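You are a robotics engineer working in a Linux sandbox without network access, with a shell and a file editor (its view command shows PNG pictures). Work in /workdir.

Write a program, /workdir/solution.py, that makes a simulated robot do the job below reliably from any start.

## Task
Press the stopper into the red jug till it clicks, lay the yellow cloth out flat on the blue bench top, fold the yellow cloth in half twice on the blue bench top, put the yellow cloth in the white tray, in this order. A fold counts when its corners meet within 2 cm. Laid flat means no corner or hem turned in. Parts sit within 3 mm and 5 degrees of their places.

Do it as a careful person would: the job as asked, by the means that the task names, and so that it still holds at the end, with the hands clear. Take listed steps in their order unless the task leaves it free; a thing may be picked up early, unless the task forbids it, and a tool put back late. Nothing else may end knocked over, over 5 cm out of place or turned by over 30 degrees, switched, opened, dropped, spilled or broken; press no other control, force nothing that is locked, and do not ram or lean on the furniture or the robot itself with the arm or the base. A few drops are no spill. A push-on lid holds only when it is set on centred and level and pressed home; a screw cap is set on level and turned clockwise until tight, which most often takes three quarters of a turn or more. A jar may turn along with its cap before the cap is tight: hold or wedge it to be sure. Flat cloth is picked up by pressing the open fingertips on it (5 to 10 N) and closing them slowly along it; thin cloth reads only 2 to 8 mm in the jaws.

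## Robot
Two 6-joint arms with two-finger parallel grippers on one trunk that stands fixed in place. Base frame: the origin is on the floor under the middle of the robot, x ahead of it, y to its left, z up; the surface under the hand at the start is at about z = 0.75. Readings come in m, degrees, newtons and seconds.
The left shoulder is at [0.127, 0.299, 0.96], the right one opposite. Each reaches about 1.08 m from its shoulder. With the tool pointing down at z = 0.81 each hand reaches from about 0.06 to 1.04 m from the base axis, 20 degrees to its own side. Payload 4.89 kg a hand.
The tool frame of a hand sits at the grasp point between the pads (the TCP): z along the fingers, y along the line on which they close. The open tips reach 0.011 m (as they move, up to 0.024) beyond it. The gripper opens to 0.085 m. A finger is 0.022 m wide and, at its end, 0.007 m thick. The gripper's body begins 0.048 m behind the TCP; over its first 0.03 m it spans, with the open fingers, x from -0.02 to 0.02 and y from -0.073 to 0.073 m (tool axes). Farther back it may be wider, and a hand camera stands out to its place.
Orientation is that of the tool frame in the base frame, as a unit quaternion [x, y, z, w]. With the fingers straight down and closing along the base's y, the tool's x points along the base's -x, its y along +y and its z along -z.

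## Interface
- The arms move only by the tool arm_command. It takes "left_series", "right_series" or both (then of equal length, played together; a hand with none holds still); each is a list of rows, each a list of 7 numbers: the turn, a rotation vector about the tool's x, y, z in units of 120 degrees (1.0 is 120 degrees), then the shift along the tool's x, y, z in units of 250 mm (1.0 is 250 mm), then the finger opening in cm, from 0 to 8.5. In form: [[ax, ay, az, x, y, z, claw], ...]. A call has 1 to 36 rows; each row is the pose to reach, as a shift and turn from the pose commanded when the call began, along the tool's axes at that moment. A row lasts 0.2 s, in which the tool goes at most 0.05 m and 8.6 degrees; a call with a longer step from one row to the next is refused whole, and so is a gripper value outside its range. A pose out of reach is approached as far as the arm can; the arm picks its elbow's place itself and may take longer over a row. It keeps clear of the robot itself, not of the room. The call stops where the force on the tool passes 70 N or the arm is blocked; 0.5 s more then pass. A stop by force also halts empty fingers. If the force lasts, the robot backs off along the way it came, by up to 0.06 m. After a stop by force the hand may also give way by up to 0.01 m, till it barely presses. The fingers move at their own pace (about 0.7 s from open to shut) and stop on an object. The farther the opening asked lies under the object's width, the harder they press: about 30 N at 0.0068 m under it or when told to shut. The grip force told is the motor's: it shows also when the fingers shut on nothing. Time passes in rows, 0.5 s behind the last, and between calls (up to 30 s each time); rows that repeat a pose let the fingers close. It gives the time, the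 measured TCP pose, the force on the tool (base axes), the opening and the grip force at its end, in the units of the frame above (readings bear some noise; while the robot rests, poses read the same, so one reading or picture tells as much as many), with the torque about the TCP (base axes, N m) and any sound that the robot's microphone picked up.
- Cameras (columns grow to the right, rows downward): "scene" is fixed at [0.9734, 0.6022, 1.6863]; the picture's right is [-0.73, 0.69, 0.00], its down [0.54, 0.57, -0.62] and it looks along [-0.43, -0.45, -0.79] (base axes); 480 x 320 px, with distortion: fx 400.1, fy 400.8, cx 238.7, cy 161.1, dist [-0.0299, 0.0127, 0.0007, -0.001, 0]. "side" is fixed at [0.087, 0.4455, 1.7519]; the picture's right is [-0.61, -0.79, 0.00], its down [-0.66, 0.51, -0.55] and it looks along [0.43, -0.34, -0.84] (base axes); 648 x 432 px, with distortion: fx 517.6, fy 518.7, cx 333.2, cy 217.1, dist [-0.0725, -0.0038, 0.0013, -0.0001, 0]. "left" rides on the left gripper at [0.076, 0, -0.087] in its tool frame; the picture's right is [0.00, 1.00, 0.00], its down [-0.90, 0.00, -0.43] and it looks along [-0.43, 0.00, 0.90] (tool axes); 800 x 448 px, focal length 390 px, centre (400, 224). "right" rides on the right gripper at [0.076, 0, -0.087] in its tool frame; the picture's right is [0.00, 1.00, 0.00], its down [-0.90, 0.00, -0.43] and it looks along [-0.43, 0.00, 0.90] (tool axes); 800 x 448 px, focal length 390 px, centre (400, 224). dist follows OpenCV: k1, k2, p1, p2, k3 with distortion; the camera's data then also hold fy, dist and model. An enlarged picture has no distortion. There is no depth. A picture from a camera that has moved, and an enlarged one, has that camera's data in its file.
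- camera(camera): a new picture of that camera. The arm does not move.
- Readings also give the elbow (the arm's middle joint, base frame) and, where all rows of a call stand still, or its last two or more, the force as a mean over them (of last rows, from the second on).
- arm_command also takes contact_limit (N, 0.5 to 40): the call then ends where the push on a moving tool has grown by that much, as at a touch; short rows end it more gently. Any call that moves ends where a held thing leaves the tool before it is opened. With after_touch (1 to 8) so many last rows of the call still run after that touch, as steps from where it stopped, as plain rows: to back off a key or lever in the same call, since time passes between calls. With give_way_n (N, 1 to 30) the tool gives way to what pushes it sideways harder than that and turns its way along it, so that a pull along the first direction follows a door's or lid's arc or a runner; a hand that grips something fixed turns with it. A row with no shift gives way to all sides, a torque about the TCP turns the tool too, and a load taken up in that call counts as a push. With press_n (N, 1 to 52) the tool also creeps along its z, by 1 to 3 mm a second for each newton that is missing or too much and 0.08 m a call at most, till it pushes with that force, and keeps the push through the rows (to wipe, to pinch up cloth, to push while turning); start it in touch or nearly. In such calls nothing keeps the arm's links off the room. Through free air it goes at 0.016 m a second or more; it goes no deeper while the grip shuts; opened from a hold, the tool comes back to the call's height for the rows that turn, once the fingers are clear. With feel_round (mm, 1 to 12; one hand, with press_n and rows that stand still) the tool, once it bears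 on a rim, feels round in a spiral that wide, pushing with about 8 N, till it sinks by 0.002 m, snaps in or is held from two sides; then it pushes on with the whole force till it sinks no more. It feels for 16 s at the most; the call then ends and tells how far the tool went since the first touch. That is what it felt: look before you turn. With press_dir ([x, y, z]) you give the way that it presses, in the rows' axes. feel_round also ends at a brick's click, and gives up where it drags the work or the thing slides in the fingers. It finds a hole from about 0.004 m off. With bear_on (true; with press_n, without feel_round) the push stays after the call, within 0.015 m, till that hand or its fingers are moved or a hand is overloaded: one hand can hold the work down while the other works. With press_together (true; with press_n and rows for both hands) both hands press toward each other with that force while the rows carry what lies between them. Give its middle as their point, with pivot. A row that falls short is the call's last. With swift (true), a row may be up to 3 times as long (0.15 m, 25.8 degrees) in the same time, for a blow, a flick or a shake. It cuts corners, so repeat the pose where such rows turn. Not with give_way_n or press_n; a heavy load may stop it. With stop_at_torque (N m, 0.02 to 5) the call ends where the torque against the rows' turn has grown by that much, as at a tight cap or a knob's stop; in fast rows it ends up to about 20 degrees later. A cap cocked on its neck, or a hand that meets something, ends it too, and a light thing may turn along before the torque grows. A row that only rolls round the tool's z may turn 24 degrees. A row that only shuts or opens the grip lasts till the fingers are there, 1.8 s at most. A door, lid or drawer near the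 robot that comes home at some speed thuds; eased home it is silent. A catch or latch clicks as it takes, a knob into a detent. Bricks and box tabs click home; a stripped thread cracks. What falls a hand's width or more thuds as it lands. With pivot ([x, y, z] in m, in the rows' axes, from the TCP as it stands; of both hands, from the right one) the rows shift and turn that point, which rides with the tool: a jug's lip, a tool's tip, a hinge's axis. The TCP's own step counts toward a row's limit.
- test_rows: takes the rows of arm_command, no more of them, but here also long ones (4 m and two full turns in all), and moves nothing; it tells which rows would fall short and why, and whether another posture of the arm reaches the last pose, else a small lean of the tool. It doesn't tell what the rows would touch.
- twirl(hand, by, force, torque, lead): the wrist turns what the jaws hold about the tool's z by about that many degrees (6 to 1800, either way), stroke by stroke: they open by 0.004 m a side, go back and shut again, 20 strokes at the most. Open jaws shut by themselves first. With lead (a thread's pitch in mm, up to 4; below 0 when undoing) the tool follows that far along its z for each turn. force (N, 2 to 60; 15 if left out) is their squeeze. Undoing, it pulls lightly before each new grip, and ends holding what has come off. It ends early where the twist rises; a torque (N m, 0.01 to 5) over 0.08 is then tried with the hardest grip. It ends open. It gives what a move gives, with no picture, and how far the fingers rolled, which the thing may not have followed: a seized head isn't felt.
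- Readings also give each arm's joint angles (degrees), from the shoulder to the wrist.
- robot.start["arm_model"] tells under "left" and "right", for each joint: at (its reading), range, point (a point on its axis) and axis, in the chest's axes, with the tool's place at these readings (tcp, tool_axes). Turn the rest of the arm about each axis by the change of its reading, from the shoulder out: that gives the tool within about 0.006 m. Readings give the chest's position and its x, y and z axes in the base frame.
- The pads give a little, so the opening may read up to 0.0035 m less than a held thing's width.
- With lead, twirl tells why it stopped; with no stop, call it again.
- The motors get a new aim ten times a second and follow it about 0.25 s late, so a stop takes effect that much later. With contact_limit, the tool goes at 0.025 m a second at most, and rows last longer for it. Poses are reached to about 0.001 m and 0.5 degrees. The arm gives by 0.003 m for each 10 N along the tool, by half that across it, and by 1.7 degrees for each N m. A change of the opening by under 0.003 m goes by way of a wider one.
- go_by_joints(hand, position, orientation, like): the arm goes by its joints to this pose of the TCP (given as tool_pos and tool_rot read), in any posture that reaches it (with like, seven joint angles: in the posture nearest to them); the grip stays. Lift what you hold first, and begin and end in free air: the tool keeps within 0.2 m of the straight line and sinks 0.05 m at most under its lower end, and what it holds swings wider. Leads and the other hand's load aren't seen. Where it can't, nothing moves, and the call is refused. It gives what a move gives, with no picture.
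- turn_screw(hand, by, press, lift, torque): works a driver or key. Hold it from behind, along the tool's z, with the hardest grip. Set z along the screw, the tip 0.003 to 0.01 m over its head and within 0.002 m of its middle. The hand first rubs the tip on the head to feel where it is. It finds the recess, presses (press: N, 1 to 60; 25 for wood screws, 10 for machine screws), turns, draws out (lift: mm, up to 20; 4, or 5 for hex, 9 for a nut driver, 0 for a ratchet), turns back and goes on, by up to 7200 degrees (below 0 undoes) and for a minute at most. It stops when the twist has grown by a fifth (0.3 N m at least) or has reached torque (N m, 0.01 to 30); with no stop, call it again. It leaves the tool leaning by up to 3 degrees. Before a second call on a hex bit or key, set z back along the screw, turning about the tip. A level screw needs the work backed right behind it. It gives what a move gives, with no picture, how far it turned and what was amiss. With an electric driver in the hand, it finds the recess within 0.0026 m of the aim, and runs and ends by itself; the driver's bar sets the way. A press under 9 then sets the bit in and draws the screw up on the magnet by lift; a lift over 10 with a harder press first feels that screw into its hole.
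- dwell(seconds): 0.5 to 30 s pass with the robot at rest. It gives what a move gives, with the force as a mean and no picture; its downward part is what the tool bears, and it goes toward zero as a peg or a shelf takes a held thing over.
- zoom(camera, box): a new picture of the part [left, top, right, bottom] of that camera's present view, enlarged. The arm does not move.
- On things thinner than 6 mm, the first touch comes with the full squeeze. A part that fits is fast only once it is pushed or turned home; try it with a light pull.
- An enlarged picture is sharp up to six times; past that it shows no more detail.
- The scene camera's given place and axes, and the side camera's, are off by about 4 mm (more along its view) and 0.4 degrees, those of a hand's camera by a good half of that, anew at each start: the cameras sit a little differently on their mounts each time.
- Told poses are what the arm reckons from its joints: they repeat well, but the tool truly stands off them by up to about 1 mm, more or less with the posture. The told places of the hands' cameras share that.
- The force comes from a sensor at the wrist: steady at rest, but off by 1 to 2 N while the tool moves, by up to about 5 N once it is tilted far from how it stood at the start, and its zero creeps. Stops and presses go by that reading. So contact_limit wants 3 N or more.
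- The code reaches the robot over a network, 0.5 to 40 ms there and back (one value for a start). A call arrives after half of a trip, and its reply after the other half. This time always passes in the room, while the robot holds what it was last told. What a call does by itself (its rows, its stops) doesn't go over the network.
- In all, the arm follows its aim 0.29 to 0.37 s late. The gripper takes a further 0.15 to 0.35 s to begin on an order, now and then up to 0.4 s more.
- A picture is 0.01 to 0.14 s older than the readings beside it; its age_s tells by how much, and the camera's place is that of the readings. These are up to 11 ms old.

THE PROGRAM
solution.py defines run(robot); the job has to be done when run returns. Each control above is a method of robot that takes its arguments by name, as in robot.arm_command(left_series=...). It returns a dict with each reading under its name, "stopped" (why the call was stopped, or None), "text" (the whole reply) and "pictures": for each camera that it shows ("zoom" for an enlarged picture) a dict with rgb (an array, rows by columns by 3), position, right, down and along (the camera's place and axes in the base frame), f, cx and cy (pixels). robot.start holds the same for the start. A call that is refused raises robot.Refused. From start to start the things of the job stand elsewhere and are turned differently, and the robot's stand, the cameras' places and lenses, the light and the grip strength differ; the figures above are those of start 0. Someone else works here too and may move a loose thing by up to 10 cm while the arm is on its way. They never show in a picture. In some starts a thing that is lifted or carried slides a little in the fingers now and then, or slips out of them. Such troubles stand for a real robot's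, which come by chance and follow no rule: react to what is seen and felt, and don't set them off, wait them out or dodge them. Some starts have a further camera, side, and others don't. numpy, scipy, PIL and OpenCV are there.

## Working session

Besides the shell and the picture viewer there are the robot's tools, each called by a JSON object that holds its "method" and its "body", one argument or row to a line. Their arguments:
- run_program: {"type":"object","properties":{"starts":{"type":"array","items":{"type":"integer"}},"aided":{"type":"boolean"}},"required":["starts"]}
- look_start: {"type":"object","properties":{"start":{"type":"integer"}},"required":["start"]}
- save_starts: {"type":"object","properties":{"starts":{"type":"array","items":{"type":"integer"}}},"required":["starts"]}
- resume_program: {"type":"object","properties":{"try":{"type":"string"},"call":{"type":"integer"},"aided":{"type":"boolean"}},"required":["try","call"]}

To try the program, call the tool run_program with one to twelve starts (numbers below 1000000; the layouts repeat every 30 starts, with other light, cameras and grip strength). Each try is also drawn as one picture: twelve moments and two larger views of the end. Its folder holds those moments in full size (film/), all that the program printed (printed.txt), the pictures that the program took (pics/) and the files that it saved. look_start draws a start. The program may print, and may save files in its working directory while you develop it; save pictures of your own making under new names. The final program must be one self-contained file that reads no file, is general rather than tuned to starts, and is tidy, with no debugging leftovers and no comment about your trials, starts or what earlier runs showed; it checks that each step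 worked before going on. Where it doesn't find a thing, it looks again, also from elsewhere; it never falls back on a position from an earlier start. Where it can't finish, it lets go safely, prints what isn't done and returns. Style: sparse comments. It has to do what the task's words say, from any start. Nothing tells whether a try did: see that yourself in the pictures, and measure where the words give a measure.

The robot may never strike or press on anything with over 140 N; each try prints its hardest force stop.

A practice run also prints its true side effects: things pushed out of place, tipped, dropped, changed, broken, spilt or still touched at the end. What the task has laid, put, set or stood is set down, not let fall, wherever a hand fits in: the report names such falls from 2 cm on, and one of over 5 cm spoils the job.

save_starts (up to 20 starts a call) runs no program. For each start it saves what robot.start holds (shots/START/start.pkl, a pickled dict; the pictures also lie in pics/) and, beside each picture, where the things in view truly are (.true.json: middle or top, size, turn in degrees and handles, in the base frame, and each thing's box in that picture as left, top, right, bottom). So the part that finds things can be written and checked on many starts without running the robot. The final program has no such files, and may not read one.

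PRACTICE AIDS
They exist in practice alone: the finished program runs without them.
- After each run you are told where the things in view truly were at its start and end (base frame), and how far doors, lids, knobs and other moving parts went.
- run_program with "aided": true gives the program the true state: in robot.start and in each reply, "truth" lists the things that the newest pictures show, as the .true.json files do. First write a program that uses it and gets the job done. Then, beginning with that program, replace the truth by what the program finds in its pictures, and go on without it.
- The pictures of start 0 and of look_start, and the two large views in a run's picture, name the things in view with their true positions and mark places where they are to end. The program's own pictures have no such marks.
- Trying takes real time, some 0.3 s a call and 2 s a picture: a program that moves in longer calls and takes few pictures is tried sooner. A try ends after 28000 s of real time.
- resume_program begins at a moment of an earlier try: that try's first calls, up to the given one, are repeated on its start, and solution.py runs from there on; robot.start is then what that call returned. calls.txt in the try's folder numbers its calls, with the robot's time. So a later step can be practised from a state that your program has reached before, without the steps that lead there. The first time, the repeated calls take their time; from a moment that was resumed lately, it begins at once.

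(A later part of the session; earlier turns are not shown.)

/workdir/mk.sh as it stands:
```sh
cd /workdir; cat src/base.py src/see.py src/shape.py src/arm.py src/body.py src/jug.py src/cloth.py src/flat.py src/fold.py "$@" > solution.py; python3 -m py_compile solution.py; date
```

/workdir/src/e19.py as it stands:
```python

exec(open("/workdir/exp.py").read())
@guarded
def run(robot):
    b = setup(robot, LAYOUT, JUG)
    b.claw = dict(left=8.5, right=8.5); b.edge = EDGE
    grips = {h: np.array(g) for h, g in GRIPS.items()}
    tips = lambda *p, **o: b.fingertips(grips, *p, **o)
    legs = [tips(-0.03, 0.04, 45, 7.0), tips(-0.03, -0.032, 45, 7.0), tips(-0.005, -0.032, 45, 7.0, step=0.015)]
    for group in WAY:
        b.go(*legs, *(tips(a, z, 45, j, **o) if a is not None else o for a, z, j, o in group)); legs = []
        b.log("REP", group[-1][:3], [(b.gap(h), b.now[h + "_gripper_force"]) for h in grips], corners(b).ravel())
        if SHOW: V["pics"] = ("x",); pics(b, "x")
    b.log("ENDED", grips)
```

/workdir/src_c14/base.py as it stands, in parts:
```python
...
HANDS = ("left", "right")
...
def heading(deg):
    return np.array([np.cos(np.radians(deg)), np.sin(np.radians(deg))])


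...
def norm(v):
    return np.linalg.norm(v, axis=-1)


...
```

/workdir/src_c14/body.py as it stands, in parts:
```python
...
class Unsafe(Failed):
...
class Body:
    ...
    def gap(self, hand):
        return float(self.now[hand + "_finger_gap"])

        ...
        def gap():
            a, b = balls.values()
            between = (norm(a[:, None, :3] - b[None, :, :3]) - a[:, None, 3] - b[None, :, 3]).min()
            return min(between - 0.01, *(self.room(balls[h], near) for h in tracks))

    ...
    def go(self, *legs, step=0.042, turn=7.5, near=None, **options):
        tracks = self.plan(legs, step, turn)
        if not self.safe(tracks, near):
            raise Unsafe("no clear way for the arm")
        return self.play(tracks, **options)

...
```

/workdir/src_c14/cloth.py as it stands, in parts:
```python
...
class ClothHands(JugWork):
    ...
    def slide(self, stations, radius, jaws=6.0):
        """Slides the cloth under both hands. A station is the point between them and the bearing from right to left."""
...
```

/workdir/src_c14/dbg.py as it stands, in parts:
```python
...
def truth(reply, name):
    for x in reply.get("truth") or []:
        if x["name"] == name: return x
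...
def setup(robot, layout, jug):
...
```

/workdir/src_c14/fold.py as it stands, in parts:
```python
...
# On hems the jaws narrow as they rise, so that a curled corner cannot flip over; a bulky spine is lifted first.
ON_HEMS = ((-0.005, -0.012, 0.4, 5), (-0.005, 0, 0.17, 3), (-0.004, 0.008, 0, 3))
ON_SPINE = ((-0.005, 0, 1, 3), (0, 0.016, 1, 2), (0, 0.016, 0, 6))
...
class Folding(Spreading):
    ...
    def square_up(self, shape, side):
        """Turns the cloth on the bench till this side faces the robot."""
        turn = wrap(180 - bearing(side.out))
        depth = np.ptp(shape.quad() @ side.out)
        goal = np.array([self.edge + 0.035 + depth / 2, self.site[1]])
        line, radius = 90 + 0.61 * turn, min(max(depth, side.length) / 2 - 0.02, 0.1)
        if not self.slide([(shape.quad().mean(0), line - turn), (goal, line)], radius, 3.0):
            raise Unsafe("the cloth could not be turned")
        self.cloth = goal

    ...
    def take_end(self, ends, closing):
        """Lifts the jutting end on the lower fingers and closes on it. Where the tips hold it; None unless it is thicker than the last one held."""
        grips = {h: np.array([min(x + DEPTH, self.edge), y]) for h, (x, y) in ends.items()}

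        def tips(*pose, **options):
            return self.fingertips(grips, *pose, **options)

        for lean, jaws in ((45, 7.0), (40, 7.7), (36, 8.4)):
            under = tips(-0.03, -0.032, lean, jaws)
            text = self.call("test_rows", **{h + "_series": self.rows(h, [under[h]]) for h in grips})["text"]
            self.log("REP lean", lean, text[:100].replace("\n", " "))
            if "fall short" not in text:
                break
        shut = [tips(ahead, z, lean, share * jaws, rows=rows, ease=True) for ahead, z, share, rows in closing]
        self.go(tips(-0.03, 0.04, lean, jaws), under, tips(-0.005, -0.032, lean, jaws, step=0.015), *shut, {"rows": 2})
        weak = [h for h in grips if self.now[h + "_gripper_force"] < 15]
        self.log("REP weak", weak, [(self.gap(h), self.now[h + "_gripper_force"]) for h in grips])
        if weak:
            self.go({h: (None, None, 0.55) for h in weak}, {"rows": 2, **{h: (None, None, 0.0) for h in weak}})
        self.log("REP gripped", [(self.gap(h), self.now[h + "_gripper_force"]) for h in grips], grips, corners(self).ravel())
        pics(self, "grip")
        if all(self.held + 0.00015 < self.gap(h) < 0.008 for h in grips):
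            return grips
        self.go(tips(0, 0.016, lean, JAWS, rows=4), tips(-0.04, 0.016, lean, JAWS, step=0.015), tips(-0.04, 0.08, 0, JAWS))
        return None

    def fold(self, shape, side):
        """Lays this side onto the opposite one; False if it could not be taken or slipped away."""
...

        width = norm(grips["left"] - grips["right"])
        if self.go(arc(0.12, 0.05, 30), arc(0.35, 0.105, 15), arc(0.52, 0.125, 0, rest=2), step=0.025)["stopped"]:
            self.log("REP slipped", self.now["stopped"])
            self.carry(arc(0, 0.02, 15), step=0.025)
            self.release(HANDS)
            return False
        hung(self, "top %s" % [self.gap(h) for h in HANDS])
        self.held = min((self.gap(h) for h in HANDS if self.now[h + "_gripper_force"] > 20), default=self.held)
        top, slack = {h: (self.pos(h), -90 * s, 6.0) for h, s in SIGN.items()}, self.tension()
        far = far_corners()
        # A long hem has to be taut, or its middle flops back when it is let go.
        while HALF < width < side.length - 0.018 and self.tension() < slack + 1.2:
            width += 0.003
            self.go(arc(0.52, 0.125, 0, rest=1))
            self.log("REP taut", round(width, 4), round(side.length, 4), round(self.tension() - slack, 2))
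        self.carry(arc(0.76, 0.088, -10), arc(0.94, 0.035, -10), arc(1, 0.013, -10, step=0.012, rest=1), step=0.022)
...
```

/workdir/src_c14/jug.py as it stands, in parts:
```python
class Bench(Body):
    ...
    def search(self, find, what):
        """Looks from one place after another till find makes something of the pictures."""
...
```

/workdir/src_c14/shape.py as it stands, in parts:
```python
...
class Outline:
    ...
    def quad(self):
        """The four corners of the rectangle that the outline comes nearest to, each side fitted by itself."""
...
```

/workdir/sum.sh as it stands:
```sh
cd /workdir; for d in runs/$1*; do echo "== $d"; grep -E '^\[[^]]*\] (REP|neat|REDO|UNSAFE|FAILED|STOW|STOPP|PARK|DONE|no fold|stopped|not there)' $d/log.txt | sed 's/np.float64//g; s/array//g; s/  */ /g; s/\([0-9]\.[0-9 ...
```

View /workdir/v/a.jpg

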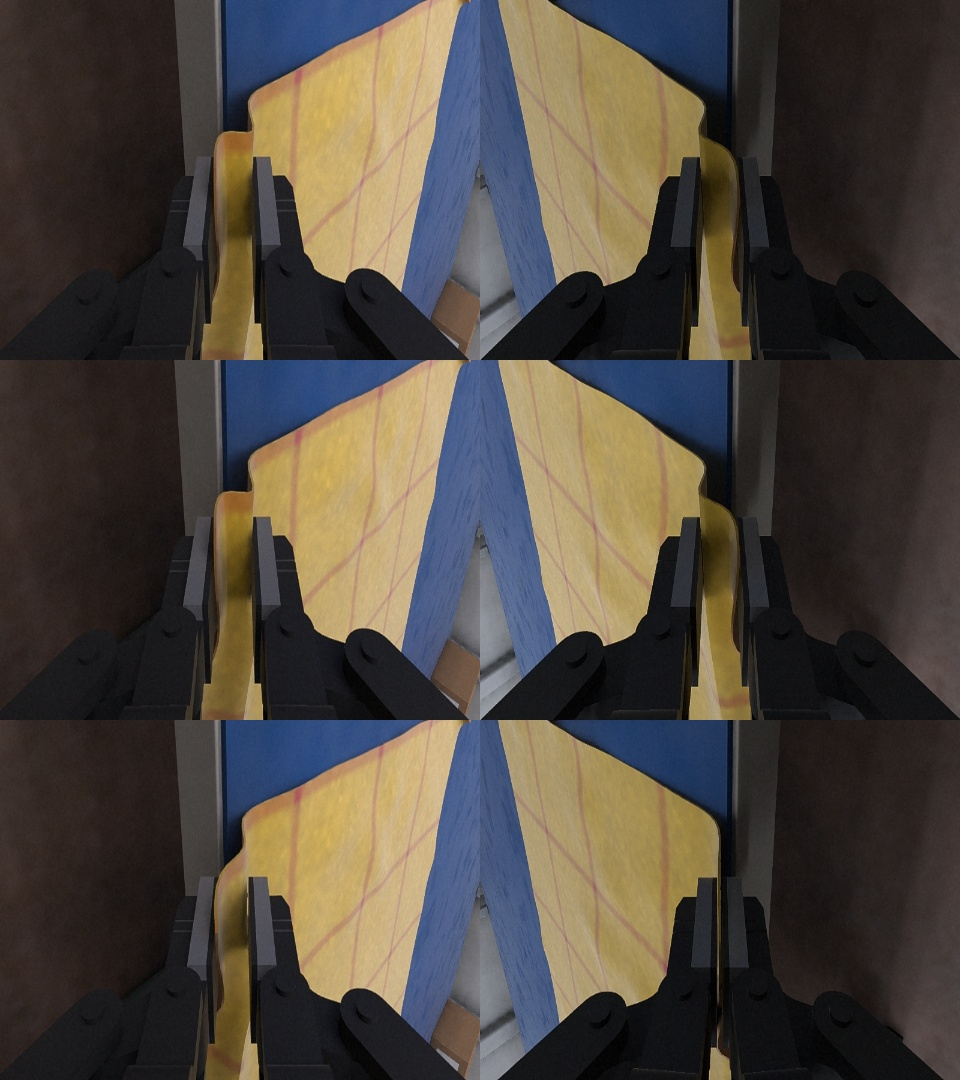

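```bash
cd /workdir; for d in runs/095_start* runs/096_start*; do [ -f $d/log.txt ] || continue; sh sum.sh $(basename $d) | grep -E '==|REP seen|REDO|FAILED|REP gripped|STOW' | sed 's/{.*//' | uniq -f3 | cut -c1-130; done
```

```text
== runs/095_start100
[253.7 c142] REP gripped [(0.0018, 43.7), (0.0018, 44.0)] 
[273.7 c158] REP seen spread 339 (-4,-172,z1) (+7,+157,z12) (+5,+167,z7) (-7,-152,z1)
[292.9 c165] REP seen spread 342 (-172,-9,z1) (+156,+4,z10) (+169,+10,z6) (-152,-4,z1)
[309.9 c175] REP gripped [(0.0018, 43.7), (0.0021, 44.1)] 
[325.1 c186] REP seen spread 188 (+38,-34,z1) (+21,-36,z3) (+33,-31,z1) (-92,+102,z12)
[351.4 c199] REP gripped [(0.0024, 44.0)] 
[371.6 c208] REP seen spread 22 (+13,+2,z10) (+0,+4,z8) (-6,-4,z5) (-9,-1,z9)
[371.6 c208] REDO
[555.1 c286] REP gripped [(0.0703, 0.1), (0.0703, 0.1)] 
[592.8 c306] REP gripped [(0.0018, 43.4), (0.0018, 43.7)] 
[611.8 c321] REP seen spread 333 (+0,-165,z1) (-3,+158,z1) (+3,+168,z1) (-1,-160,z2)
[631.2 c328] REP seen spread 334 (-166,-7,z1) (+158,+9,z1) (+168,+3,z1) (-161,-6,z2)
[648.1 c338] REP gripped [(0.0021, 44.3), (0.0021, 43.6)] 
[663.3 c349] REP seen spread 20 (+6,-4,z7) (-11,+4,z1) (-1,-1,z1) (+5,+0,z6)
[689.8 c362] REP gripped [(0.0028, 44.3)] 
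[709.7 c371] REP seen spread 10 (+2,-4,z10) (-5,+2,z5) (+0,+2,z6) (+2,-1,z9)
[709.7 c371] STOWED
== runs/095_start59
[223.1 c118] REP gripped [(0.0016, 41.0), (0.0016, 40.8)] 
[242.6 c133] REP seen spread 336 (+2,-169,z2) (-2,-166,z1) (-1,+167,z1) (+2,+167,z1)
[262.3 c140] REP seen spread 335 (+168,+2,z2) (+165,-2,z1) (-167,-1,z1) (-167,+1,z1)
[280.7 c150] REP gripped [(0.002, 41.1), (0.002, 40.7)] 
[295.8 c161] REP seen spread 8 (-1,+3,z2) (-4,-2,z1) (+2,-1,z6) (+2,-1,z2)
[322.4 c174] REP gripped [(0.0028, 41.2)] 
[342.0 c183] REP seen spread 8 (-0,+3,z6) (-3,+1,z5) (-0,+1,z9) (+4,-3,z6)
[342.0 c183] STOWED
== runs/095_start61
[242.8 c130] REP gripped [(0.0017, 42.6), (0.0017, 43.1)] 
[263.8 c146] REP seen spread 335 (+1,+166,z2) (-1,-168,z10) (-4,-161,z1) (+4,+163,z1)
[283.8 c153] REP seen spread 335 (+167,+5,z2) (-168,-4,z10) (-162,-2,z1) (+163,+2,z1)
[302.4 c163] REP gripped [(0.002, 42.9), (0.002, 43.3)] 
[317.6 c174] REP seen spread 12 (+0,-1,z1) (+6,+1,z1) (-4,+4,z6) (-3,-3,z1)
[344.7 c187] REP gripped [(0.0029, 42.7)] 
[364.6 c196] REP seen spread 24 (+2,+13,z5) (+3,-8,z5) (-7,-9,z7) (+0,+4,z5)
[364.6 c196] STOWED
== runs/095_start65
[240.8 c135] REP gripped [(0.0019, 4.6), (0.0016, 26.8)] 
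[258.9 c149] REP seen spread 336 (+4,-170,z1) (+0,+163,z1) (+2,+166,z2) (-6,-160,z2)
[278.4 c156] REP seen spread 337 (-170,-2,z1) (+164,-3,z1) (+167,-4,z2) (-160,+9,z2)
[295.7 c166] REP gripped [(0.0024, 3.8), (0.0019, 27.0)] 
[310.6 c177] REP seen spread 10 (-1,-2,z9) (+0,-0,z1) (+3,-1,z2) (-4,+4,z7)
[337.3 c190] REP gripped [(0.0032, 27.0)] 
[357.0 c199] REP seen spread 11 (-1,-6,z12) (-0,+2,z5) (+3,+1,z6) (-0,+2,z11)
[357.0 c199] STOWED
== runs/095_start72
[272.0 c148] REP gripped [(0.0016, 43.4), (0.0016, 43.4)] 
[290.9 c163] REP seen spread 330 (+3,+163,z1) (+2,+163,z1) (-2,-167,z5) (-4,-160,z5)
[310.4 c170] REP seen spread 333 (+165,-2,z1) (+164,-1,z1) (-168,-0,z4) (-163,+2,z5)
[328.3 c180] REP gripped [(0.0021, 43.4), (0.0021, 43.4)] 
[343.0 c191] REP seen spread 7 (+3,-1,z1) (+2,-0,z1) (-1,-2,z5) (-2,+3,z4)
[369.2 c204] REP gripped [(0.0028, 43.4)] 
[388.6 c213] REP seen spread 6 (+1,+1,z5) (+0,-1,z5) (-2,-3,z6) (-1,+3,z6)
[388.6 c213] STOWED
== runs/095_start84
[561.9 c257] REP gripped [(0.0016, 33.8), (0.002, 3.7)] 
[580.4 c271] REP seen spread 331 (+9,-167,z1) (-11,-161,z18) (-3,+164,z3) (+7,+163,z1)
[600.2 c278] REP seen spread 332 (+167,+5,z1) (+161,-14,z18) (-165,-1,z4) (-164,+10,z1)
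[617.9 c288] REP gripped [(0.002, 33.6), (0.002, 33.9)] 
[633.5 c299] REP seen spread 21 (+5,+10,z1) (+2,-5,z13) (-1,-7,z12) (-5,+4,z17)
[660.7 c312] REP gripped [(0.0032, 33.7)] 
[681.2 c321] REP seen spread 19 (-0,+11,z5) (+2,-5,z14) (-0,-6,z13) (-1,-1,z17)
[681.2 c321] STOWED
== runs/096_start66
[304.7 c154] REP gripped [(0.0016, 22.2), (0.0016, 22.3)] 
[323.2 c169] REP seen spread 334 (+6,+164,z8) (-9,-156,z19) (-1,-169,z4) (+4,+160,z1)
[342.7 c176] REP seen spread 335 (+165,-2,z8) (-157,+5,z19) (-170,-3,z3) (+162,+0,z1)
[359.7 c186] REP gripped [(0.0024, 22.6), (0.002, 23.0)] 
[375.5 c197] REP seen spread 20 (+3,-5,z3) (-4,+13,z3) (+3,-3,z13) (-3,-4,z1)
[402.5 c210] REP gripped [(0.0032, 22.9)] 
[421.9 c219] REP seen spread 21 (+5,-5,z6) (-6,+13,z6) (+3,-5,z14) (-1,-4,z5)
[421.9 c219] STOWED
== runs/096_start73
[426.5 c206] REP gripped [(0.0017, 34.0), (0.002, 2.6)] 
[445.6 c220] REP seen spread 340 (-3,-166,z8) (+23,-153,z1) (-8,+174,z1) (-14,+145,z15)
[445.6 c220] REDO
[662.1 c320] REP gripped [(0.0017, 34.1), (0.0017, 33.7)] 
[682.0 c335] REP seen spread 330 (-7,+163,z19) (+1,-162,z21) (+7,-166,z1) (-0,+164,z13)
[702.4 c342] REP seen spread 329 (+163,+1,z19) (-163,+5,z18) (-165,-0,z1) (+164,-5,z13)
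[720.9 c352] REP gripped [(0.002, 33.5), (0.002, 33.8)] 
[737.1 c363] REP seen spread 14 (+3,+3,z9) (-4,-1,z7) (-5,-1,z12) (+4,-3,z1)
[764.4 c376] REP gripped [(0.0031, 34.0)] 
[784.7 c385] REP seen spread 10 (+2,+2,z9) (-1,+0,z9) (-4,-2,z13) (+1,-0,z5)
[784.7 c385] STOWED
== runs/096_start77
[260.5 c141] REP gripped [(0.0015, 30.0), (0.0015, 29.7)] 
[280.8 c157] REP seen spread 336 (+3,+168,z4) (-1,-162,z15) (-4,-168,z12) (+4,+162,z2)
[300.4 c164] REP seen spread 336 (+168,+3,z5) (-163,-3,z15) (-168,-1,z12) (+162,+1,z2)
[300.4 c164] REDO
[525.9 c268] REP gripped [(0.0015, 30.2), (0.0015, 29.7)] 
[547.4 c285] REP seen spread 332 (+5,-168,z1) (-3,+164,z1) (-7,+162,z2) (+5,-157,z2)
[547.4 c285] REDO
[761.4 c382] REP gripped [(0.0015, 29.3), (0.0015, 29.9)] 
[783.0 c399] REP seen spread 331 (+7,-166,z11) (-8,+160,z16) (-7,+164,z1) (+9,-158,z1)
[783.0 c399] REDO
[783.0 c399] FAILED the folds kept coming out badly
== runs/096_start79
[266.1 c137] REP gripped [(0.0015, 39.8), (0.0015, 39.9)] 
[287.9 c154] REP seen spread 334 (+3,-166,z2) (+3,+164,z3) (+3,+168,z1) (-7,-165,z1)
[307.8 c161] REP seen spread 335 (+167,-1,z2) (-164,+7,z3) (-168,+6,z1) (+165,-11,z1)
[325.8 c171] REP gripped [(0.0019, 40.0), (0.0019, 39.2)] 
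[341.2 c182] REP seen spread 9 (+3,+4,z2) (-4,-1,z3) (-1,+2,z4) (+2,-5,z1)
[367.9 c195] REP gripped [(0.0028, 39.8)] 
[387.9 c204] REP seen spread 8 (+4,+0,z5) (-2,-2,z8) (-2,+4,z9) (+0,-3,z5)
[387.9 c204] STOWED
== runs/096_start82
[226.5 c118] REP gripped [(0.0015, 20.3), (0.0015, 20.4)] 
[245.5 c132] REP seen spread 334 (-8,-167,z1) (+3,+160,z8) (+5,+167,z1) (+1,-161,z1)
[245.5 c132] REDO
[437.9 c225] REP gripped [(0.0015, 19.4), (0.0012, 19.2)] 
[465.9 c238] REDO
== runs/096_start92
[242.5 c130] REP gripped [(0.0017, 36.2), (0.0017, 35.8)] 
[262.9 c146] REP seen spread 334 (+14,+167,z1) (-12,-163,z1) (-15,-166,z3) (+13,+161,z2)
[283.0 c153] REP seen spread 335 (-168,+5,z1) (+164,-3,z1) (+166,-6,z3) (-162,+5,z2)
[283.0 c153] REDO
[402.4 c209] REP gripped [(0.0017, 35.2), (0.0012, 35.8)] 
[423.0 c225] REP seen spread 333 (+3,+166,z1) (+3,-162,z1) (-4,-167,z2) (-2,+163,z2)
[443.1 c232] REP seen spread 334 (-166,-4,z1) (+162,+9,z1) (+167,+2,z1) (-163,-8,z2)
[460.9 c242] REP gripped [(0.002, 36.6), (0.002, 36.0)] 
[476.4 c253] REP seen spread 13 (-1,+2,z2) (-5,+5,z1) (+2,-3,z2) (+3,-5,z2)
[476.4 c253] REDO
[672.8 c339] REP gripped [(0.0017, 35.9), (0.0017, 35.9)] 
[693.3 c355] REP seen spread 336 (+6,+168,z6) (-8,-160,z1) (-2,-168,z1) (+2,+160,z17)
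[713.5 c362] REP seen spread 337 (-168,-3,z6) (+160,+1,z1) (+169,+7,z1) (-161,-6,z17)
[731.2 c372] REP gripped [(0.002, 36.3), (0.0023, 5.0)] 
[746.9 c383] REP seen spread 12 (+4,+1,z4) (-8,-0,z1) (+2,+5,z1) (+3,-5,z1)
[774.4 c396] REP gripped [(0.0032, 35.8)] 
[794.4 c405] REP seen spread 9 (-1,+2,z7) (-3,-2,z5) (+3,+4,z5) (+2,-5,z6)
[794.4 c405] STOWED
== runs/096_start93
[238.5 c129] REP gripped [(0.0015, 43.7), (0.0015, 43.9)] 
[257.5 c144] REP seen spread 331 (-6,-166,z1) (+0,-157,z1) (+2,+165,z1) (+3,+157,z6)
[277.2 c151] REP seen spread 336 (+168,+0,z1) (+158,+6,z1) (-167,-4,z1) (-159,-3,z6)
[277.2 c151] REDO
[491.4 c244] REP gripped [(0.0015, 43.9), (0.0015, 43.7)] 
[510.4 c259] REP seen spread 329 (-2,-162,z1) (-4,-164,z1) (+4,+165,z6) (+2,+161,z11)
[529.9 c266] REP seen spread 329 (+163,-1,z1) (+164,-3,z1) (-165,+3,z7) (-162,+0,z10)
[547.3 c276] REP gripped [(0.0019, 43.0), (0.0025, 7.5)] 
[562.1 c287] REP seen spread 23 (+5,+4,z2) (+4,+3,z1) (+2,+5,z3) (-11,-12,z2)
[588.5 c300] REP gripped [(0.0028, 43.6)] 
[608.2 c309] REP seen spread 22 (+3,+5,z6) (+4,+2,z5) (+3,+6,z6) (-9,-12,z7)
[608.2 c309] STOWED
== runs/096_start97
[243.0 c123] REP gripped [(0.0015, 27.8), (0.0015, 27.9)] 
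[264.2 c139] REP seen spread 328 (+2,-163,z2) (+1,-162,z1) (-3,+165,z1) (+2,+159,z6)
[284.6 c146] REP seen spread 331 (+164,+2,z2) (+164,+1,z1) (-167,-4,z2) (-161,+1,z6)
[303.0 c156] REP gripped [(0.0019, 27.5), (0.0019, 27.6)] 
[318.6 c167] REP seen spread 8 (-2,+1,z2) (-3,+1,z1) (+1,-0,z6) (+5,-1,z1)
[346.4 c180] REP gripped [(0.0034, 27.8)] 
[366.9 c189] REP seen spread 4 (+1,+1,z6) (-0,-1,z5) (-1,+0,z9) (+2,-0,z6)
[366.9 c189] STOWED
```

```bash
cd /workdir; for r in 097 098 099 100; do echo == $r; grep -h 'REP' runs/${r}_start66/log.txt | cut -c1-230; done; grep -h 'REP gripped' runs/096_start66/log.txt runs/096_start93/log.txt | cut -c1-250
```

```text
== 097
[354.2 552s c1] REP start [0.837 0.075 0.758 0.512 0.075 0.763 0.502 0.082 0.745 0.834 0.073 0.751]
[357.1 555s c3] REP under [0.837 0.075 0.758 0.512 0.075 0.763 0.502 0.082 0.745 0.834 0.073 0.751]
[358.7 559s c5] REP (-0.005, -0.012, 2.8) [(0.0281, 0.1), (0.0276, 0.1)] [0.837 0.075 0.758 0.516 0.073 0.77  0.503 0.082 0.753 0.834 0.073 0.751]
[360.6 563s c7] REP (-0.005, 0, 1.2) [(0.0116, 0.1), (0.0036, 1.3)] [0.837 0.075 0.758 0.517 0.074 0.773 0.504 0.08  0.767 0.833 0.073 0.751]
[362.2 568s c9] REP (-0.002, 0.008, 0) [(0.002, 22.9), (0.0024, 3.5)] [0.834 0.073 0.758 0.511 0.076 0.771 0.506 0.08  0.775 0.831 0.072 0.751]
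== 098
[354.2 1s c1] REP start [0.837 0.075 0.758 0.512 0.075 0.763 0.502 0.082 0.745 0.834 0.073 0.751]
[357.1 4s c3] REP under [0.837 0.075 0.758 0.512 0.075 0.763 0.502 0.082 0.745 0.834 0.073 0.751]
[358.3 6s c5] REP (-0.005, 0, 7.0) [(0.07, 0.0), (0.07, 0.1)] [0.837 0.075 0.758 0.519 0.073 0.773 0.504 0.08  0.766 0.834 0.073 0.751]
[359.3 9s c7] REP (0, 0.016, 7.0) [(0.07, 0.0), (0.07, 0.0)] [0.837 0.075 0.758 0.533 0.067 0.788 0.514 0.078 0.784 0.834 0.073 0.751]
[361.6 15s c9] REP (0, 0.016, 0) [(0.0024, 23.0), (0.002, 22.7)] [0.837 0.075 0.758 0.524 0.06  0.77  0.511 0.077 0.782 0.834 0.073 0.751]
== 099
[354.2 1s c1] REP start [0.837 0.075 0.758 0.512 0.075 0.763 0.502 0.082 0.745 0.834 0.073 0.751]
[357.1 3s c3] REP under [0.837 0.075 0.758 0.512 0.075 0.763 0.502 0.082 0.745 0.834 0.073 0.751]
[360.3 11s c5] REP (-0.002, 0.008, 0) [(0.0024, 10.0), (0.0024, 7.7)] [0.83  0.075 0.758 0.511 0.076 0.773 0.505 0.081 0.777 0.827 0.073 0.751]
[361.6 14s c7] REP (-0.002, 0.008, 0) [(0.0024, 22.8), (0.002, 23.2)] [0.83  0.075 0.758 0.51  0.076 0.773 0.505 0.08  0.778 0.827 0.074 0.751]
== 100
[354.2 1s c1] REP start [0.837 0.075 0.758 0.512 0.075 0.763 0.502 0.082 0.745 0.834 0.073 0.751]
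[357.1 5s c3] REP under [0.837 0.075 0.758 0.512 0.075 0.763 0.502 0.082 0.745 0.834 0.073 0.751]
[360.3 17s c5] REP (-0.002, 0.008, 0) [(0.002, 19.6), (0.002, 14.5)] [0.832 0.074 0.758 0.512 0.077 0.772 0.506 0.081 0.777 0.829 0.072 0.751]
[361.6 23s c7] REP (-0.002, 0.008, 0) [(0.002, 22.9), (0.002, 22.3)] [0.832 0.074 0.758 0.512 0.076 0.772 0.506 0.08  0.777 0.829 0.072 0.751]
[304.7 610s c154] REP gripped [(0.0016, 22.2), (0.0016, 22.3)] {'left': array([0.524 , 0.1486]), 'right': array([ 0.524 , -0.1381])} [ 0.507 -0.149  0.784  0.512  0.154  0.778  0.83   0.177  0.757  0.828 -0.153  0.751]
[359.7 748s c186] REP gripped [(0.0024, 22.6), (0.002, 23.0)] {'left': array([0.5267, 0.0575]), 'right': array([ 0.5247, -0.065 ])} [0.837 0.075 0.758 0.524 0.06  0.77  0.511 0.077 0.782 0.834 0.073 0.751]
[402.5 850s c210] REP gripped [(0.0032, 22.9)] {'right': array([0.5217, 0.0033])} [0.658 0.095 0.753 0.652 0.077 0.752 0.657 0.093 0.763 0.652 0.094 0.751]
[238.5 443s c129] REP gripped [(0.0015, 43.7), (0.0015, 43.9)] {'left': array([0.474 , 0.1378]), 'right': array([ 0.4735, -0.1423])} [ 0.456  0.158  0.782  0.782  0.15   0.752  0.778 -0.176  0.751  0.456 -0.144  0.783]
[491.4 981s c244] REP gripped [(0.0015, 43.9), (0.0015, 43.7)] {'left': array([0.474 , 0.1467]), 'right': array([ 0.474 , -0.1462])} [ 0.458  0.156  0.782  0.78   0.156  0.752  0.778 -0.173  0.757  0.457 -0.15   0.782]
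[547.3 1113s c276] REP gripped [(0.0019, 43.0), (0.0025, 7.5)] {'left': array([0.4755, 0.0611]), 'right': array([ 0.473 , -0.0621])} [ 0.78  -0.089  0.751  0.781 -0.087  0.751  0.464 -0.083  0.775  0.478 -0.068  0.762]
[588.5 1200s c300] REP gripped [(0.0028, 43.6)] {'right': array([ 0.4727, -0.0015])} [ 0.616 -0.084  0.752  0.615 -0.082  0.751  0.614 -0.085  0.752  0.6   -0.068  0.752]
```

```bash
cd /workdir; cat > exp.py <<'EOF'
LAYOUT, JUG, EDGE = 6, (0.595, 0.465), 0.5267
GRIPS = dict(left=(0.5267, 0.0575), right=(0.5247, -0.065))
SHOW = False
E = dict(ease=True)
N = lambda n: (None, None, None, dict(rows=n))
WAY = [[(-0.005, 0, 4.5, dict(E, rows=4)), (-0.004, 0.008, 1.8, dict(E, rows=3)), (-0.002, 0.014, 0, dict(E, rows=3)), N(2)],
       [(-0.002, 0.014, 0.8, dict(rows=1)), (-0.002, 0.014, 0, dict(rows=2))]]
EOF
sed -i 's/        b.log("REP", group\[-1\]/        b.look("scene"); b.log("REP", group[-1]/' src/e19.py; sh mk.sh src/dbg.py src/e19.py
```

```text
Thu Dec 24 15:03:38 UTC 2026
```

{"method": "resume_program", "body": {
  "try": "096_start66",
  "call": 184,
  "aided": true
}}

```text
start 66: the program ran to its end; ended at 361 s after 4 calls; force stops 0; side effects: pc cloth is still touched; picture: runs/104_start66/film.png
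truly, at the start (base frame, m): small red jug middle [0.669, 0.186, 0.842], turned -144.0 degrees; small black stopper middle [0.664, 0.318, 0.77], turned 68.0 degrees; yellow cloth middle [0.877, 0.183, 0.767], its own corners [[0.78, 0.223, 0.751], [0.859, 0.107, 0.751], [0.866, 0.068, 0.78], [0.949, 0.268, 0.751]], 33% lying open; blue bench top top [0.875, -0.07, 0.75], turned -90.0 degrees; tray top [0.745, -0.39, 0.754], turned -90.0 degrees
truly, at the end (base frame, m): small red jug middle [0.601, 0.473, 0.842], turned -144.0 degrees; small black stopper middle [0.591, 0.466, 0.931], turned 70.0 degrees; yellow cloth middle [0.666, -0.004, 0.753], its own corners [[0.833, 0.073, 0.758], [0.513, 0.072, 0.777], [0.508, 0.077, 0.781], [0.83, 0.071, 0.751]], 50% lying open; blue bench top top [0.875, -0.07, 0.75], turned -90.0 degrees; tray top [0.745, -0.39, 0.754], turned -90.0 degrees; white tray middle [0.745, -0.39, 0.766], turned -90.0 degrees
```

```bash
cd /workdir; grep REP runs/104_start66/log.txt | cut -c1-260
```

```text
[359.5 8s c2] REP (None, None, None) [(0.002, 22.8), (0.002, 22.8)] [0.835 0.074 0.758 0.513 0.072 0.777 0.508 0.077 0.781 0.831 0.072 0.751]
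[360.7 12s c4] REP (-0.002, 0.014, 0) [(0.002, 23.1), (0.002, 23.2)] [0.833 0.073 0.758 0.513 0.072 0.777 0.508 0.077 0.781 0.83  0.071 0.751]
```

```bash
cd /workdir; sed -n '/c273\] REP gripped/,/c282\] REP seen/p' runs/101_start74/log.txt | cut -c1-230; python3 - <<'EOF'
import json,numpy as np
np.set_printoptions(precision=3,suppress=True,linewidth=200)
for run,lo,hi in (('101_start74',268,283),('095_start61',183,197)):
  for l in open(f'/workdir/runs/{run}/truth.jsonl'):
    d=json.loads(l)
    if lo<=d['call']<=hi:
        for t in d['truth']:
            if t['name']=='yellow cloth': print(run,d['call'],d['name'],np.array(t['own_corners']).ravel())
EOF
for s in 64 128 75 78 80; do sh sum.sh 101_start$s | grep -E '==|REP seen|REDO' | uniq -f3 | cut -c1-120; done; ls runs/101_start74/*28*.pkl
```

```text
[540.9 1009s c273] REP gripped [(0.0032, 26.0)] {'right': array([ 0.4205, -0.0032])} [0.56  0.076 0.756 0.553 0.076 0.751 0.552 0.076 0.751 0.561 0.078 0.752]
      c274 t543.8 {} r:11 p[ 0.5312 -0.0035  0.9785] a[90. 20. -0.] f[-2.   0.9  0.8] g0.0032 25.6 
      c275 t548.0 {} r:18 p[ 0.7852 -0.3931  0.9768] a[90. 20. -0.] f[-1.6  0.8  0.7] g0.0032 25.8 
      c276 t552.5 {} r:19 p[ 0.5718 -0.3939  0.794 ] a[90. 10.  0.] f[-0.9  0.1  2.8] g0.0038 26.3 
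[552.5 1051s c276] REP in tray 0.0038 [-0.9  0.1  2.8] [ 0.704 -0.311  0.758  0.694 -0.345  0.755  0.704 -0.313  0.755  0.705 -0.31   0.755]
      c277 t553.7 {} r:1 p[ 0.5716 -0.394   0.7931] a[90. 10.  0.] f[-0.9  0.   1. ] g0.04 0.0 
      c278 t554.9 {} r:3 p[ 0.5613 -0.3941  0.8526] a[90. 10.  0.] f[-0.7  0.2  0.3] g0.04 0.1 
      c279 t558.8 {} l:16 p[0.4604 0.5001 1.0606] a[ 0. -0.  0.] f[-0.2  0.5 -0.2] g0.0851 0.0 r:16 p[ 0.5136 -0.4139  1.2003] a[-0. -0. -0.] f[0.  0.2 0.2] g0.0848 0.0 
      c280 camera {'camera': 'right'}
[558.8 1063s c280] view 0.26233014034306074 (True, array([ 0.6263, -0.3948]))
      c281 t560.4 {} l:4 p[0.4592 0.5002 1.0594] a[-0. -0.  0.] f[ 0.3  0.2 -0.1] g0.0851 0.1 r:4 p[ 0.5033 -0.3749  1.2196] a[-0. -0. -0.] f[-0.4 -0.2  0.4] g0.0848 0.1 
      c282 camera {'camera': 'right'}
[560.4 1065s c282] tray (array([ 0.643, -0.393]), array([0.1211, 0.1202]), -0.6160659790039062, np.True_) (array([ 0.643, -0.394]), array([0.12, 0.12]), 0.0, np.True_)
[560.4 1065s c282] neat? -179:172/1/5 -91:167/1/1 -1:170/3/3 89:174/1/7
[560.4 1065s c282] REP seen spread 37 (+3,-9,z8) (-8,+25,z5) (+2,-7,z5) (+3,-10,z5)
101_start74 268 arm_command [0.562 0.076 0.756 0.554 0.075 0.751 0.554 0.076 0.751 0.564 0.078 0.751]
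101_start74 269 camera [0.562 0.076 0.756 0.554 0.075 0.751 0.554 0.076 0.751 0.564 0.078 0.751]
101_start74 270 camera [0.562 0.076 0.756 0.554 0.075 0.751 0.554 0.076 0.751 0.564 0.078 0.751]
101_start74 271 arm_command [0.562 0.076 0.756 0.554 0.075 0.751 0.554 0.076 0.751 0.564 0.078 0.751]
101_start74 272 test_rows [0.562 0.076 0.756 0.554 0.075 0.751 0.554 0.076 0.751 0.564 0.078 0.751]
101_start74 273 arm_command [0.56  0.076 0.756 0.553 0.076 0.751 0.552 0.076 0.751 0.561 0.078 0.752]
101_start74 274 arm_command [0.538 0.059 0.81  0.51  0.029 0.802 0.521 0.036 0.801 0.525 0.043 0.801]
101_start74 275 arm_command [ 0.793 -0.331  0.808  0.764 -0.359  0.8    0.775 -0.353  0.8    0.78  -0.347  0.8  ]
101_start74 276 arm_command [ 0.704 -0.311  0.758  0.694 -0.345  0.755  0.704 -0.313  0.755  0.705 -0.31   0.755]
101_start74 277 arm_command [ 0.705 -0.311  0.758  0.694 -0.345  0.755  0.704 -0.313  0.755  0.705 -0.31   0.755]
101_start74 278 arm_command [ 0.705 -0.311  0.758  0.694 -0.345  0.755  0.704 -0.313  0.755  0.705 -0.31   0.755]
101_start74 279 arm_command [ 0.705 -0.311  0.758  0.694 -0.345  0.755  0.704 -0.313  0.755  0.705 -0.31   0.755]
101_start74 280 camera [ 0.705 -0.311  0.758  0.694 -0.345  0.755  0.704 -0.313  0.755  0.705 -0.31   0.755]
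101_start74 281 arm_command [ 0.705 -0.311  0.758  0.694 -0.345  0.755  0.704 -0.313  0.755  0.705 -0.31   0.755]
101_start74 282 camera [ 0.705 -0.311  0.758  0.694 -0.345  0.755  0.704 -0.313  0.755  0.705 -0.31   0.755]
101_start74 283 arm_command [ 0.705 -0.311  0.758  0.694 -0.345  0.755  0.704 -0.313  0.755  0.705 -0.31   0.755]
095_start61 183 camera [0.463 0.1   0.751 0.468 0.098 0.751 0.458 0.096 0.757 0.46  0.103 0.751]
095_start61 184 camera [0.463 0.1   0.751 0.468 0.098 0.751 0.458 0.096 0.757 0.46  0.103 0.751]
095_start61 185 arm_command [0.463 0.1   0.751 0.468 0.098 0.751 0.458 0.096 0.757 0.46  0.103 0.751]
095_start61 186 test_rows [0.463 0.1   0.751 0.468 0.098 0.751 0.458 0.096 0.757 0.46  0.103 0.751]
095_start61 187 arm_command [0.461 0.1   0.751 0.467 0.098 0.751 0.456 0.096 0.757 0.459 0.103 0.751]
095_start61 188 arm_command [0.417 0.048 0.794 0.424 0.05  0.796 0.435 0.069 0.809 0.409 0.053 0.798]
095_start61 189 arm_command [ 0.673 -0.255  0.793  0.681 -0.253  0.795  0.693 -0.235  0.808  0.665 -0.25   0.797]
095_start61 190 arm_command [ 0.621 -0.237  0.755  0.622 -0.216  0.755  0.613 -0.215  0.757  0.619 -0.228  0.755]
095_start61 191 arm_command [ 0.621 -0.237  0.755  0.622 -0.216  0.755  0.613 -0.215  0.757  0.619 -0.228  0.755]
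095_start61 192 arm_command [ 0.621 -0.237  0.755  0.622 -0.216  0.755  0.612 -0.215  0.757  0.619 -0.228  0.755]
095_start61 193 arm_command [ 0.621 -0.237  0.755  0.622 -0.216  0.755  0.612 -0.215  0.757  0.619 -0.228  0.755]
095_start61 194 camera [ 0.621 -0.237  0.755  0.622 -0.216  0.755  0.612 -0.215  0.757  0.619 -0.228  0.755]
095_start61 195 arm_command [ 0.621 -0.237  0.755  0.622 -0.216  0.755  0.612 -0.215  0.757  0.619 -0.228  0.755]
095_start61 196 camera [ 0.621 -0.237  0.755  0.622 -0.216  0.755  0.612 -0.215  0.757  0.619 -0.228  0.755]
095_start61 197 arm_command [ 0.621 -0.237  0.755  0.622 -0.216  0.755  0.612 -0.215  0.757  0.619 -0.228  0.755]
== runs/101_start64
[374.4 c193] REP seen spread 332 (+3,-165,z1) (-10,-158,z26) (+5,+167,z2) (+3,+157,z2)
[394.1 c200] REP seen spread 333 (-166,-1,z1) (-159,+10,z26) (+167,-6,z2) (+157,-4,z2)
[426.5 c221] REP seen spread 19 (+3,+5,z3) (+9,-2,z1) (-2,-3,z1) (-10,-1,z0)
[473.3 c243] REP seen spread 10 (-2,+2,z7) (+5,-2,z7) (+2,-2,z5) (-4,+2,z5)
== runs/101_start128
[503.4 c256] REP seen spread 335 (-2,-168,z1) (-0,-163,z6) (+3,+167,z1) (-0,+164,z1)
[523.1 c263] REP seen spread 337 (+169,-4,z1) (+163,-2,z6) (-168,+4,z1) (-165,+1,z1)
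[558.0 c285] REP seen spread 19 (-4,-4,z1) (-9,-1,z1) (+9,+4,z1) (+3,+1,z2)
[605.2 c307] REP seen spread 14 (-6,+2,z5) (-4,-5,z5) (+7,+3,z6) (+2,-0,z7)
== runs/101_start75
[315.6 c165] REP seen spread 335 (-2,+168,z1) (-1,-164,z15) (+0,-167,z1) (+2,+163,z1)
[335.8 c172] REP seen spread 334 (+167,+6,z1) (-164,-3,z14) (-167,-4,z1) (+163,+2,z1)
[371.3 c194] REP seen spread 8 (+0,+4,z1) (+3,-2,z1) (-1,-3,z6) (-2,+1,z1)
[420.0 c216] REP seen spread 5 (+1,+1,z5) (+2,-1,z6) (-1,-2,z8) (-1,+2,z5)
== runs/101_start78
[242.2 c146] REP seen spread 335 (-3,+168,z6) (-8,+163,z1) (+5,-164,z1) (+5,-167,z2)
[262.5 c153] REP seen spread 336 (+168,-2,z6) (+163,+3,z1) (-164,-0,z1) (-167,-0,z2)
[298.1 c175] REP seen spread 22 (-5,-1,z1) (-11,+3,z1) (+6,-2,z2) (+11,-1,z1)
[347.9 c198] REP seen spread 12 (-0,+1,z5) (-5,+4,z5) (+1,-4,z7) (+5,-2,z6)
== runs/101_start80
[214.7 c125] REP seen spread 332 (-1,+166,z4) (+3,+161,z1) (+2,-162,z1) (-5,-165,z2)
[234.2 c132] REP seen spread 334 (+167,+7,z5) (+162,+3,z1) (-164,-9,z1) (-167,-2,z2)
[269.2 c154] REP seen spread 12 (-2,+2,z1) (-6,-1,z1) (+2,-3,z2) (+5,+3,z3)
[315.0 c176] REP seen spread 8 (+0,+2,z6) (-2,-1,z5) (-2,-4,z7) (+3,+2,z7)
runs/101_start74/view280.pkl
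```

```bash
cd /workdir; cat > t44.py <<'EOF'
import json,numpy as np,glob,re,sys
np.set_printoptions(precision=0,suppress=True,linewidth=200)
for d in sorted(sum((glob.glob(f'/workdir/runs/{p}_start*') for p in sys.argv[1:]),[])):
    try: T={}
    except: continue
    for l in open(d+'/truth.jsonl'):
        j=json.loads(l)
        for t in j['truth']:
            if t['name']=='yellow cloth': T[j['call']]=np.array(t['own_corners'])
    L=open(d+'/log.txt').read()
    for m in re.finditer(r' c(\d+)\] REP in tray',L):
        c=int(m.group(1))
        k=c-1
        p=np.array(re.search(rf'c{k} t[^\n]*? r:\d+ p\[([^\]]*)\]',L).group(1).split(),float)
        if k in T and c in T:
            D=(T[k]-p)*1000
            print(d[-11:], 'x',D[:,0],'y',D[:,1],'z',D[:,2],'-> y',(T[c][:,1]-p[1])*1000,'spread',round(1000*np.linalg.norm(T[c][:,None]-T[c][None],axis=-1).max()))
EOF
python3 t44.py 094 095 096 101
```

```text
Traceback (most recent call last):
  File "/workdir/t44.py", line 14, in <module>
    p=np.array(re.search(rf'c{k} t[^\n]*? r:\d+ p\[([^\]]*)\]',L).group(1).split(),float)
               ^^^^^^^^^^^^^^^^^^^^^^^^^^^^^^^^^^^^^^^^^^^^^^^^^^^^^^^^
AttributeError: 'NoneType' object has no attribute 'group'
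```

```bash
cd /workdir; python3 - <<'EOF'
s=open('t44.py').read()
s=s.replace("""        p=np.array(re.search(rf'c{k} t[^\\n]*? r:\\d+ p\\[([^\\]]*)\\]',L).group(1).split(),float)""","""        q=re.search(rf'c{k} t[^\\n]*? r:\\d+ p\\[([^\\]]*)\\]',L)
        if not q: continue
        p=np.array(q.group(1).split(),float)""")
open('t44.py','w').write(s)
EOF
python3 t44.py 094 095 096 101; for r in 08 09; do grep -l 'in tray' runs/${r}*/log.txt; done | tr '\n' ' '
```

```text
95_start100 x [ 12.   7. -16.  29.] y [46. 50. 45. 65.] z [-185. -176. -175. -159.] -> y [69. 67. 75. 72.] spread 22
95_start100 x [ -1. -15.  -5.  -1.] y [51. 41. 38. 51.] z [-174. -173. -181. -179.] -> y [88. 82. 82. 84.] spread 11
095_start59 x [-11. -13.  12.   7.] y [-56. -54. -72. -55.] z [-180. -177. -165. -178.] -> y [-79. -76. -76. -73.] spread 8
095_start61 x [-14.  -6.   6. -22.] y [36. 38. 56. 41.] z [-184. -182. -169. -180.] -> y [54. 75. 76. 63.] spread 23
095_start65 x [  4. -13.  -2.  11.] y [64. 36. 48. 54.] z [-174. -182. -188. -176.] -> y [90. 82. 83. 82.] spread 11
095_start72 x [ -3. -16.  11.   8.] y [64. 62. 73. 65.] z [-177. -177. -169. -172.] -> y [81. 83. 85. 79.] spread 6
095_start84 x [-15.  22.  20.  23.] y [-67. -64. -65. -72.] z [-176. -170. -166. -163.] -> y [-88. -72. -71. -77.] spread 19
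096_start66 x [-13.  -2.  -1. -27.] y [64. 45. 64. 52.] z [-175. -165. -173. -174.] -> y [87. 70. 87. 86.] spread 21
096_start73 x [ 8.  6. 29. -9.] y [80. 81. 79. 78.] z [-174. -167. -163. -173.] -> y [76. 79. 80. 79.] spread 9
096_start79 x [-5.  3.  8. -7.] y [-54. -48. -60. -42.] z [-186. -177. -171. -184.] -> y [-83. -81. -87. -79.] spread 9
096_start92 x [ 11. -11.  -6.   3.] y [-64. -56. -64. -53.] z [-170. -173. -178. -173.] -> y [-75. -71. -77. -68.] spread 9
096_start93 x [-13. -15.   5.   0.] y [-49. -45. -76. -48.] z [-182. -184. -170. -167.] -> y [-80. -77. -81. -63.] spread 22
096_start97 x [ -2. -17.  14.   7.] y [-73. -58. -73. -74.] z [-170. -171. -163. -168.] -> y [-83. -81. -82. -82.] spread 4
01_start128 x [-16.  -4.   7.  12.] y [-58. -46. -63. -64.] z [-167. -166. -174. -165.] -> y [-82. -75. -84. -81.] spread 14
101_start64 x [  9.   1.  -4. -12.] y [55. 43. 45. 41.] z [-165. -177. -177. -172.] -> y [79. 82. 81. 79.] spread 10
101_start69 x [ -4.  13.  14. -18.] y [71. 75. 74. 56.] z [-181. -173. -173. -174.] -> y [80. 77. 78. 77.] spread 16
101_start71 x [ -4. -12.  21.   6.] y [54. 56. 73. 45.] z [-166. -163. -175. -190.] -> y [82. 84. 81. 81.] spread 39
101_start74 x [  8. -21. -10.  -5.] y [62. 34. 40. 46.] z [-169. -177. -177. -177.] -> y [82. 48. 80. 83.] spread 37
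101_start75 x [  3.   6.  20. -15.] y [73. 71. 62. 60.] z [-179. -177. -174. -175.] -> y [79. 81. 82. 78.] spread 5
101_start78 x [-2. -9.  3.  0.] y [39. 34. 57. 45.] z [-177. -172. -169. -181.] -> y [83. 80. 88. 86.] spread 12
101_start80 x [ -2. -18.   6.   4.] y [54. 44. 70. 55.] z [-181. -179. -171. -182.] -> y [82. 85. 88. 82.] spread 8
runs/094_start51/log.txt runs/095_start100/log.txt runs/095_start59/log.txt runs/095_start61/log.txt runs/095_start65/log.txt runs/095_start72/log.txt runs/095_start84/log.txt runs/096_start66/log.txt runs/096_start73/log.txt runs/096_start79/log.txt runs/096_start92/log.txt runs/096_start93/log.txt runs/096_start97/log.txt 
```

```bash
cd /workdir; python3 - <<'EOF'
s=open('src/fold.py').read()
s=s.replace("ON_HEMS = ((-0.005, -0.012, 0.4, 5), (-0.005, 0, 0.17, 3), (-0.004, 0.008, 0, 3))","ON_HEMS = ((-0.005, 0, 0.64, 4), (-0.004, 0.008, 0.26, 3), (-0.002, 0.014, 0, 3))")
old=s[s.index("        weak = [h for h in grips if"):s.index('        self.log("REP gripped"')]
new='''        # A kink in the cloth can wedge the jaws or blunt their squeeze; it falls flat when they let up.
        for _ in range(3):
            let_up = {h: 2.0 if self.gap(h) > 0.005 else 0.55 for h in grips if self.gap(h) > 0.005 or self.now[h + "_gripper_force"] < 15}
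            self.log("REP weak", let_up, [(self.gap(h), self.now[h + "_gripper_force"]) for h in grips])
            if not let_up:
                break
            self.go({h: (None, None, c) for h, c in let_up.items()}, {"rows": 2, **{h: (None, None, 0.0) for h in let_up}})
'''
s=s.replace(old,new)
s=s.replace("if all(self.held + 0.00015 < self.gap(h) < 0.008 for h in grips):","if all(self.held + 0.00015 < self.gap(h) < 0.015 for h in grips):")
s=s.replace("""self.held = min((self.gap(h) for h in HANDS if self.now[h + "_gripper_force"] > 20), default=self.held)""","""self.held = min((self.gap(h) for h in HANDS if self.now[h + "_gripper_force"] > 20 and self.gap(h) < 0.003), default=self.held)""")
old=s[s.index("        line, radius = 90 + 0.61 * turn"):s.index('            raise Unsafe("the cloth could not be turned")')]
new='''        middle, line = shape.quad().mean(0), 90 + 0.61 * turn
        reach = min(max(depth, side.length) / 2, *(shape.reach(middle, s * heading(line - turn)) for s in (1, -1)))
        if not self.slide([(middle, line - turn), (goal, line)], np.clip(reach - 0.02, 0.062, 0.1), 3.0):
'''
s=s.replace(old,new)
open('src/fold.py','w').write(s)
EOF
grep -n 'def reach' -A10 src/shape.py; cat > src/e21.py <<'EOF'

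@guarded
def run(robot):
    b = setup(robot, 0, (0.435, 0.574))
    b.claw = dict(left=8.5, right=8.5); b.edge = 0.378
    b.log("REP", b.take_end(dict(left=(0.357, 0.1593), right=(0.354, -0.1293)), ON_HEMS))
EOF
sh mk.sh src/dbg.py src/e21.py
```

```text
122:    def reach(self, xy, way):
123-        """How far the cloth goes on from this point."""
124-        run = np.arange(0, 0.4, self.STEP)
125-        return run[self.covers(xy + run[:, None] * way).argmin()]
126-
127-    def tint(self, a, b):
128-        """How orange the cloth is along this line."""
129-        m = self.map
130-        r, g = (ndimage.map_coordinates(m.rgb[..., k], m.cell(np.linspace(a, b, 30)).T, order=1) for k in (0, 1))
131-        return np.median((r - g) / (r + 8))
132-
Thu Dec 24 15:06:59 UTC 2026
```

{"method": "resume_program", "body": {
  "try": "101_start90",
  "call": 109,
  "aided": true
}}

```text
start 90: the program ran to its end; ended at 208 s after 2 calls; force stops 0; side effects: pc cloth is still touched; picture: runs/105_start90/film.png
truly, at the start (base frame, m): small red jug middle [0.506, 0.297, 0.842], turned -24.0 degrees; small black stopper middle [0.536, 0.52, 0.77], turned 71.0 degrees; yellow cloth middle [0.77, 0.302, 0.77], its own corners [[0.662, 0.349, 0.751], [0.74, 0.239, 0.751], [0.785, 0.164, 0.751], [0.836, 0.409, 0.753]], 33% lying open; blue bench top top [0.725, 0.03, 0.75], turned -90.0 degrees; tray top [0.595, -0.29, 0.754], turned -90.0 degrees; white tray middle [0.595, -0.29, 0.766], turned -90.0 degrees
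truly, at the end (base frame, m): small red jug middle [0.435, 0.574, 0.842], turned -24.0 degrees; small black stopper middle [0.446, 0.569, 0.931], turned 71.0 degrees; yellow cloth middle [0.516, 0.011, 0.752], its own corners [[0.359, 0.178, 0.78], [0.358, -0.141, 0.781], [0.678, -0.164, 0.751], [0.676, 0.161, 0.762]], 97% lying open; blue bench top top [0.725, 0.03, 0.75], turned -90.0 degrees; tray top [0.595, -0.29, 0.754], turned -90.0 degrees; white tray middle [0.595, -0.29, 0.766], turned -90.0 degrees
```

```bash
cd /workdir; grep -E 'REP|Error' runs/105_start90/log.txt | cut -c1-260
```

```text
[202.9 0s c1] REP lean 45 every row is in reach
[208.3 6s c2] REP weak {} [(0.0015, 21.6), (0.0015, 20.4)]
[208.3 6s c2] REP gripped [(0.0015, 21.6), (0.0015, 20.4)] {'left': array([0.378 , 0.1593]), 'right': array([ 0.376 , -0.1293])} [ 0.359  0.178  0.78   0.358 -0.141  0.781  0.678 -0.164  0.751  0.676  0.161  0.762]
[208.3 6s c2] REP {'left': array([0.378 , 0.1593]), 'right': array([ 0.376 , -0.1293])}
```

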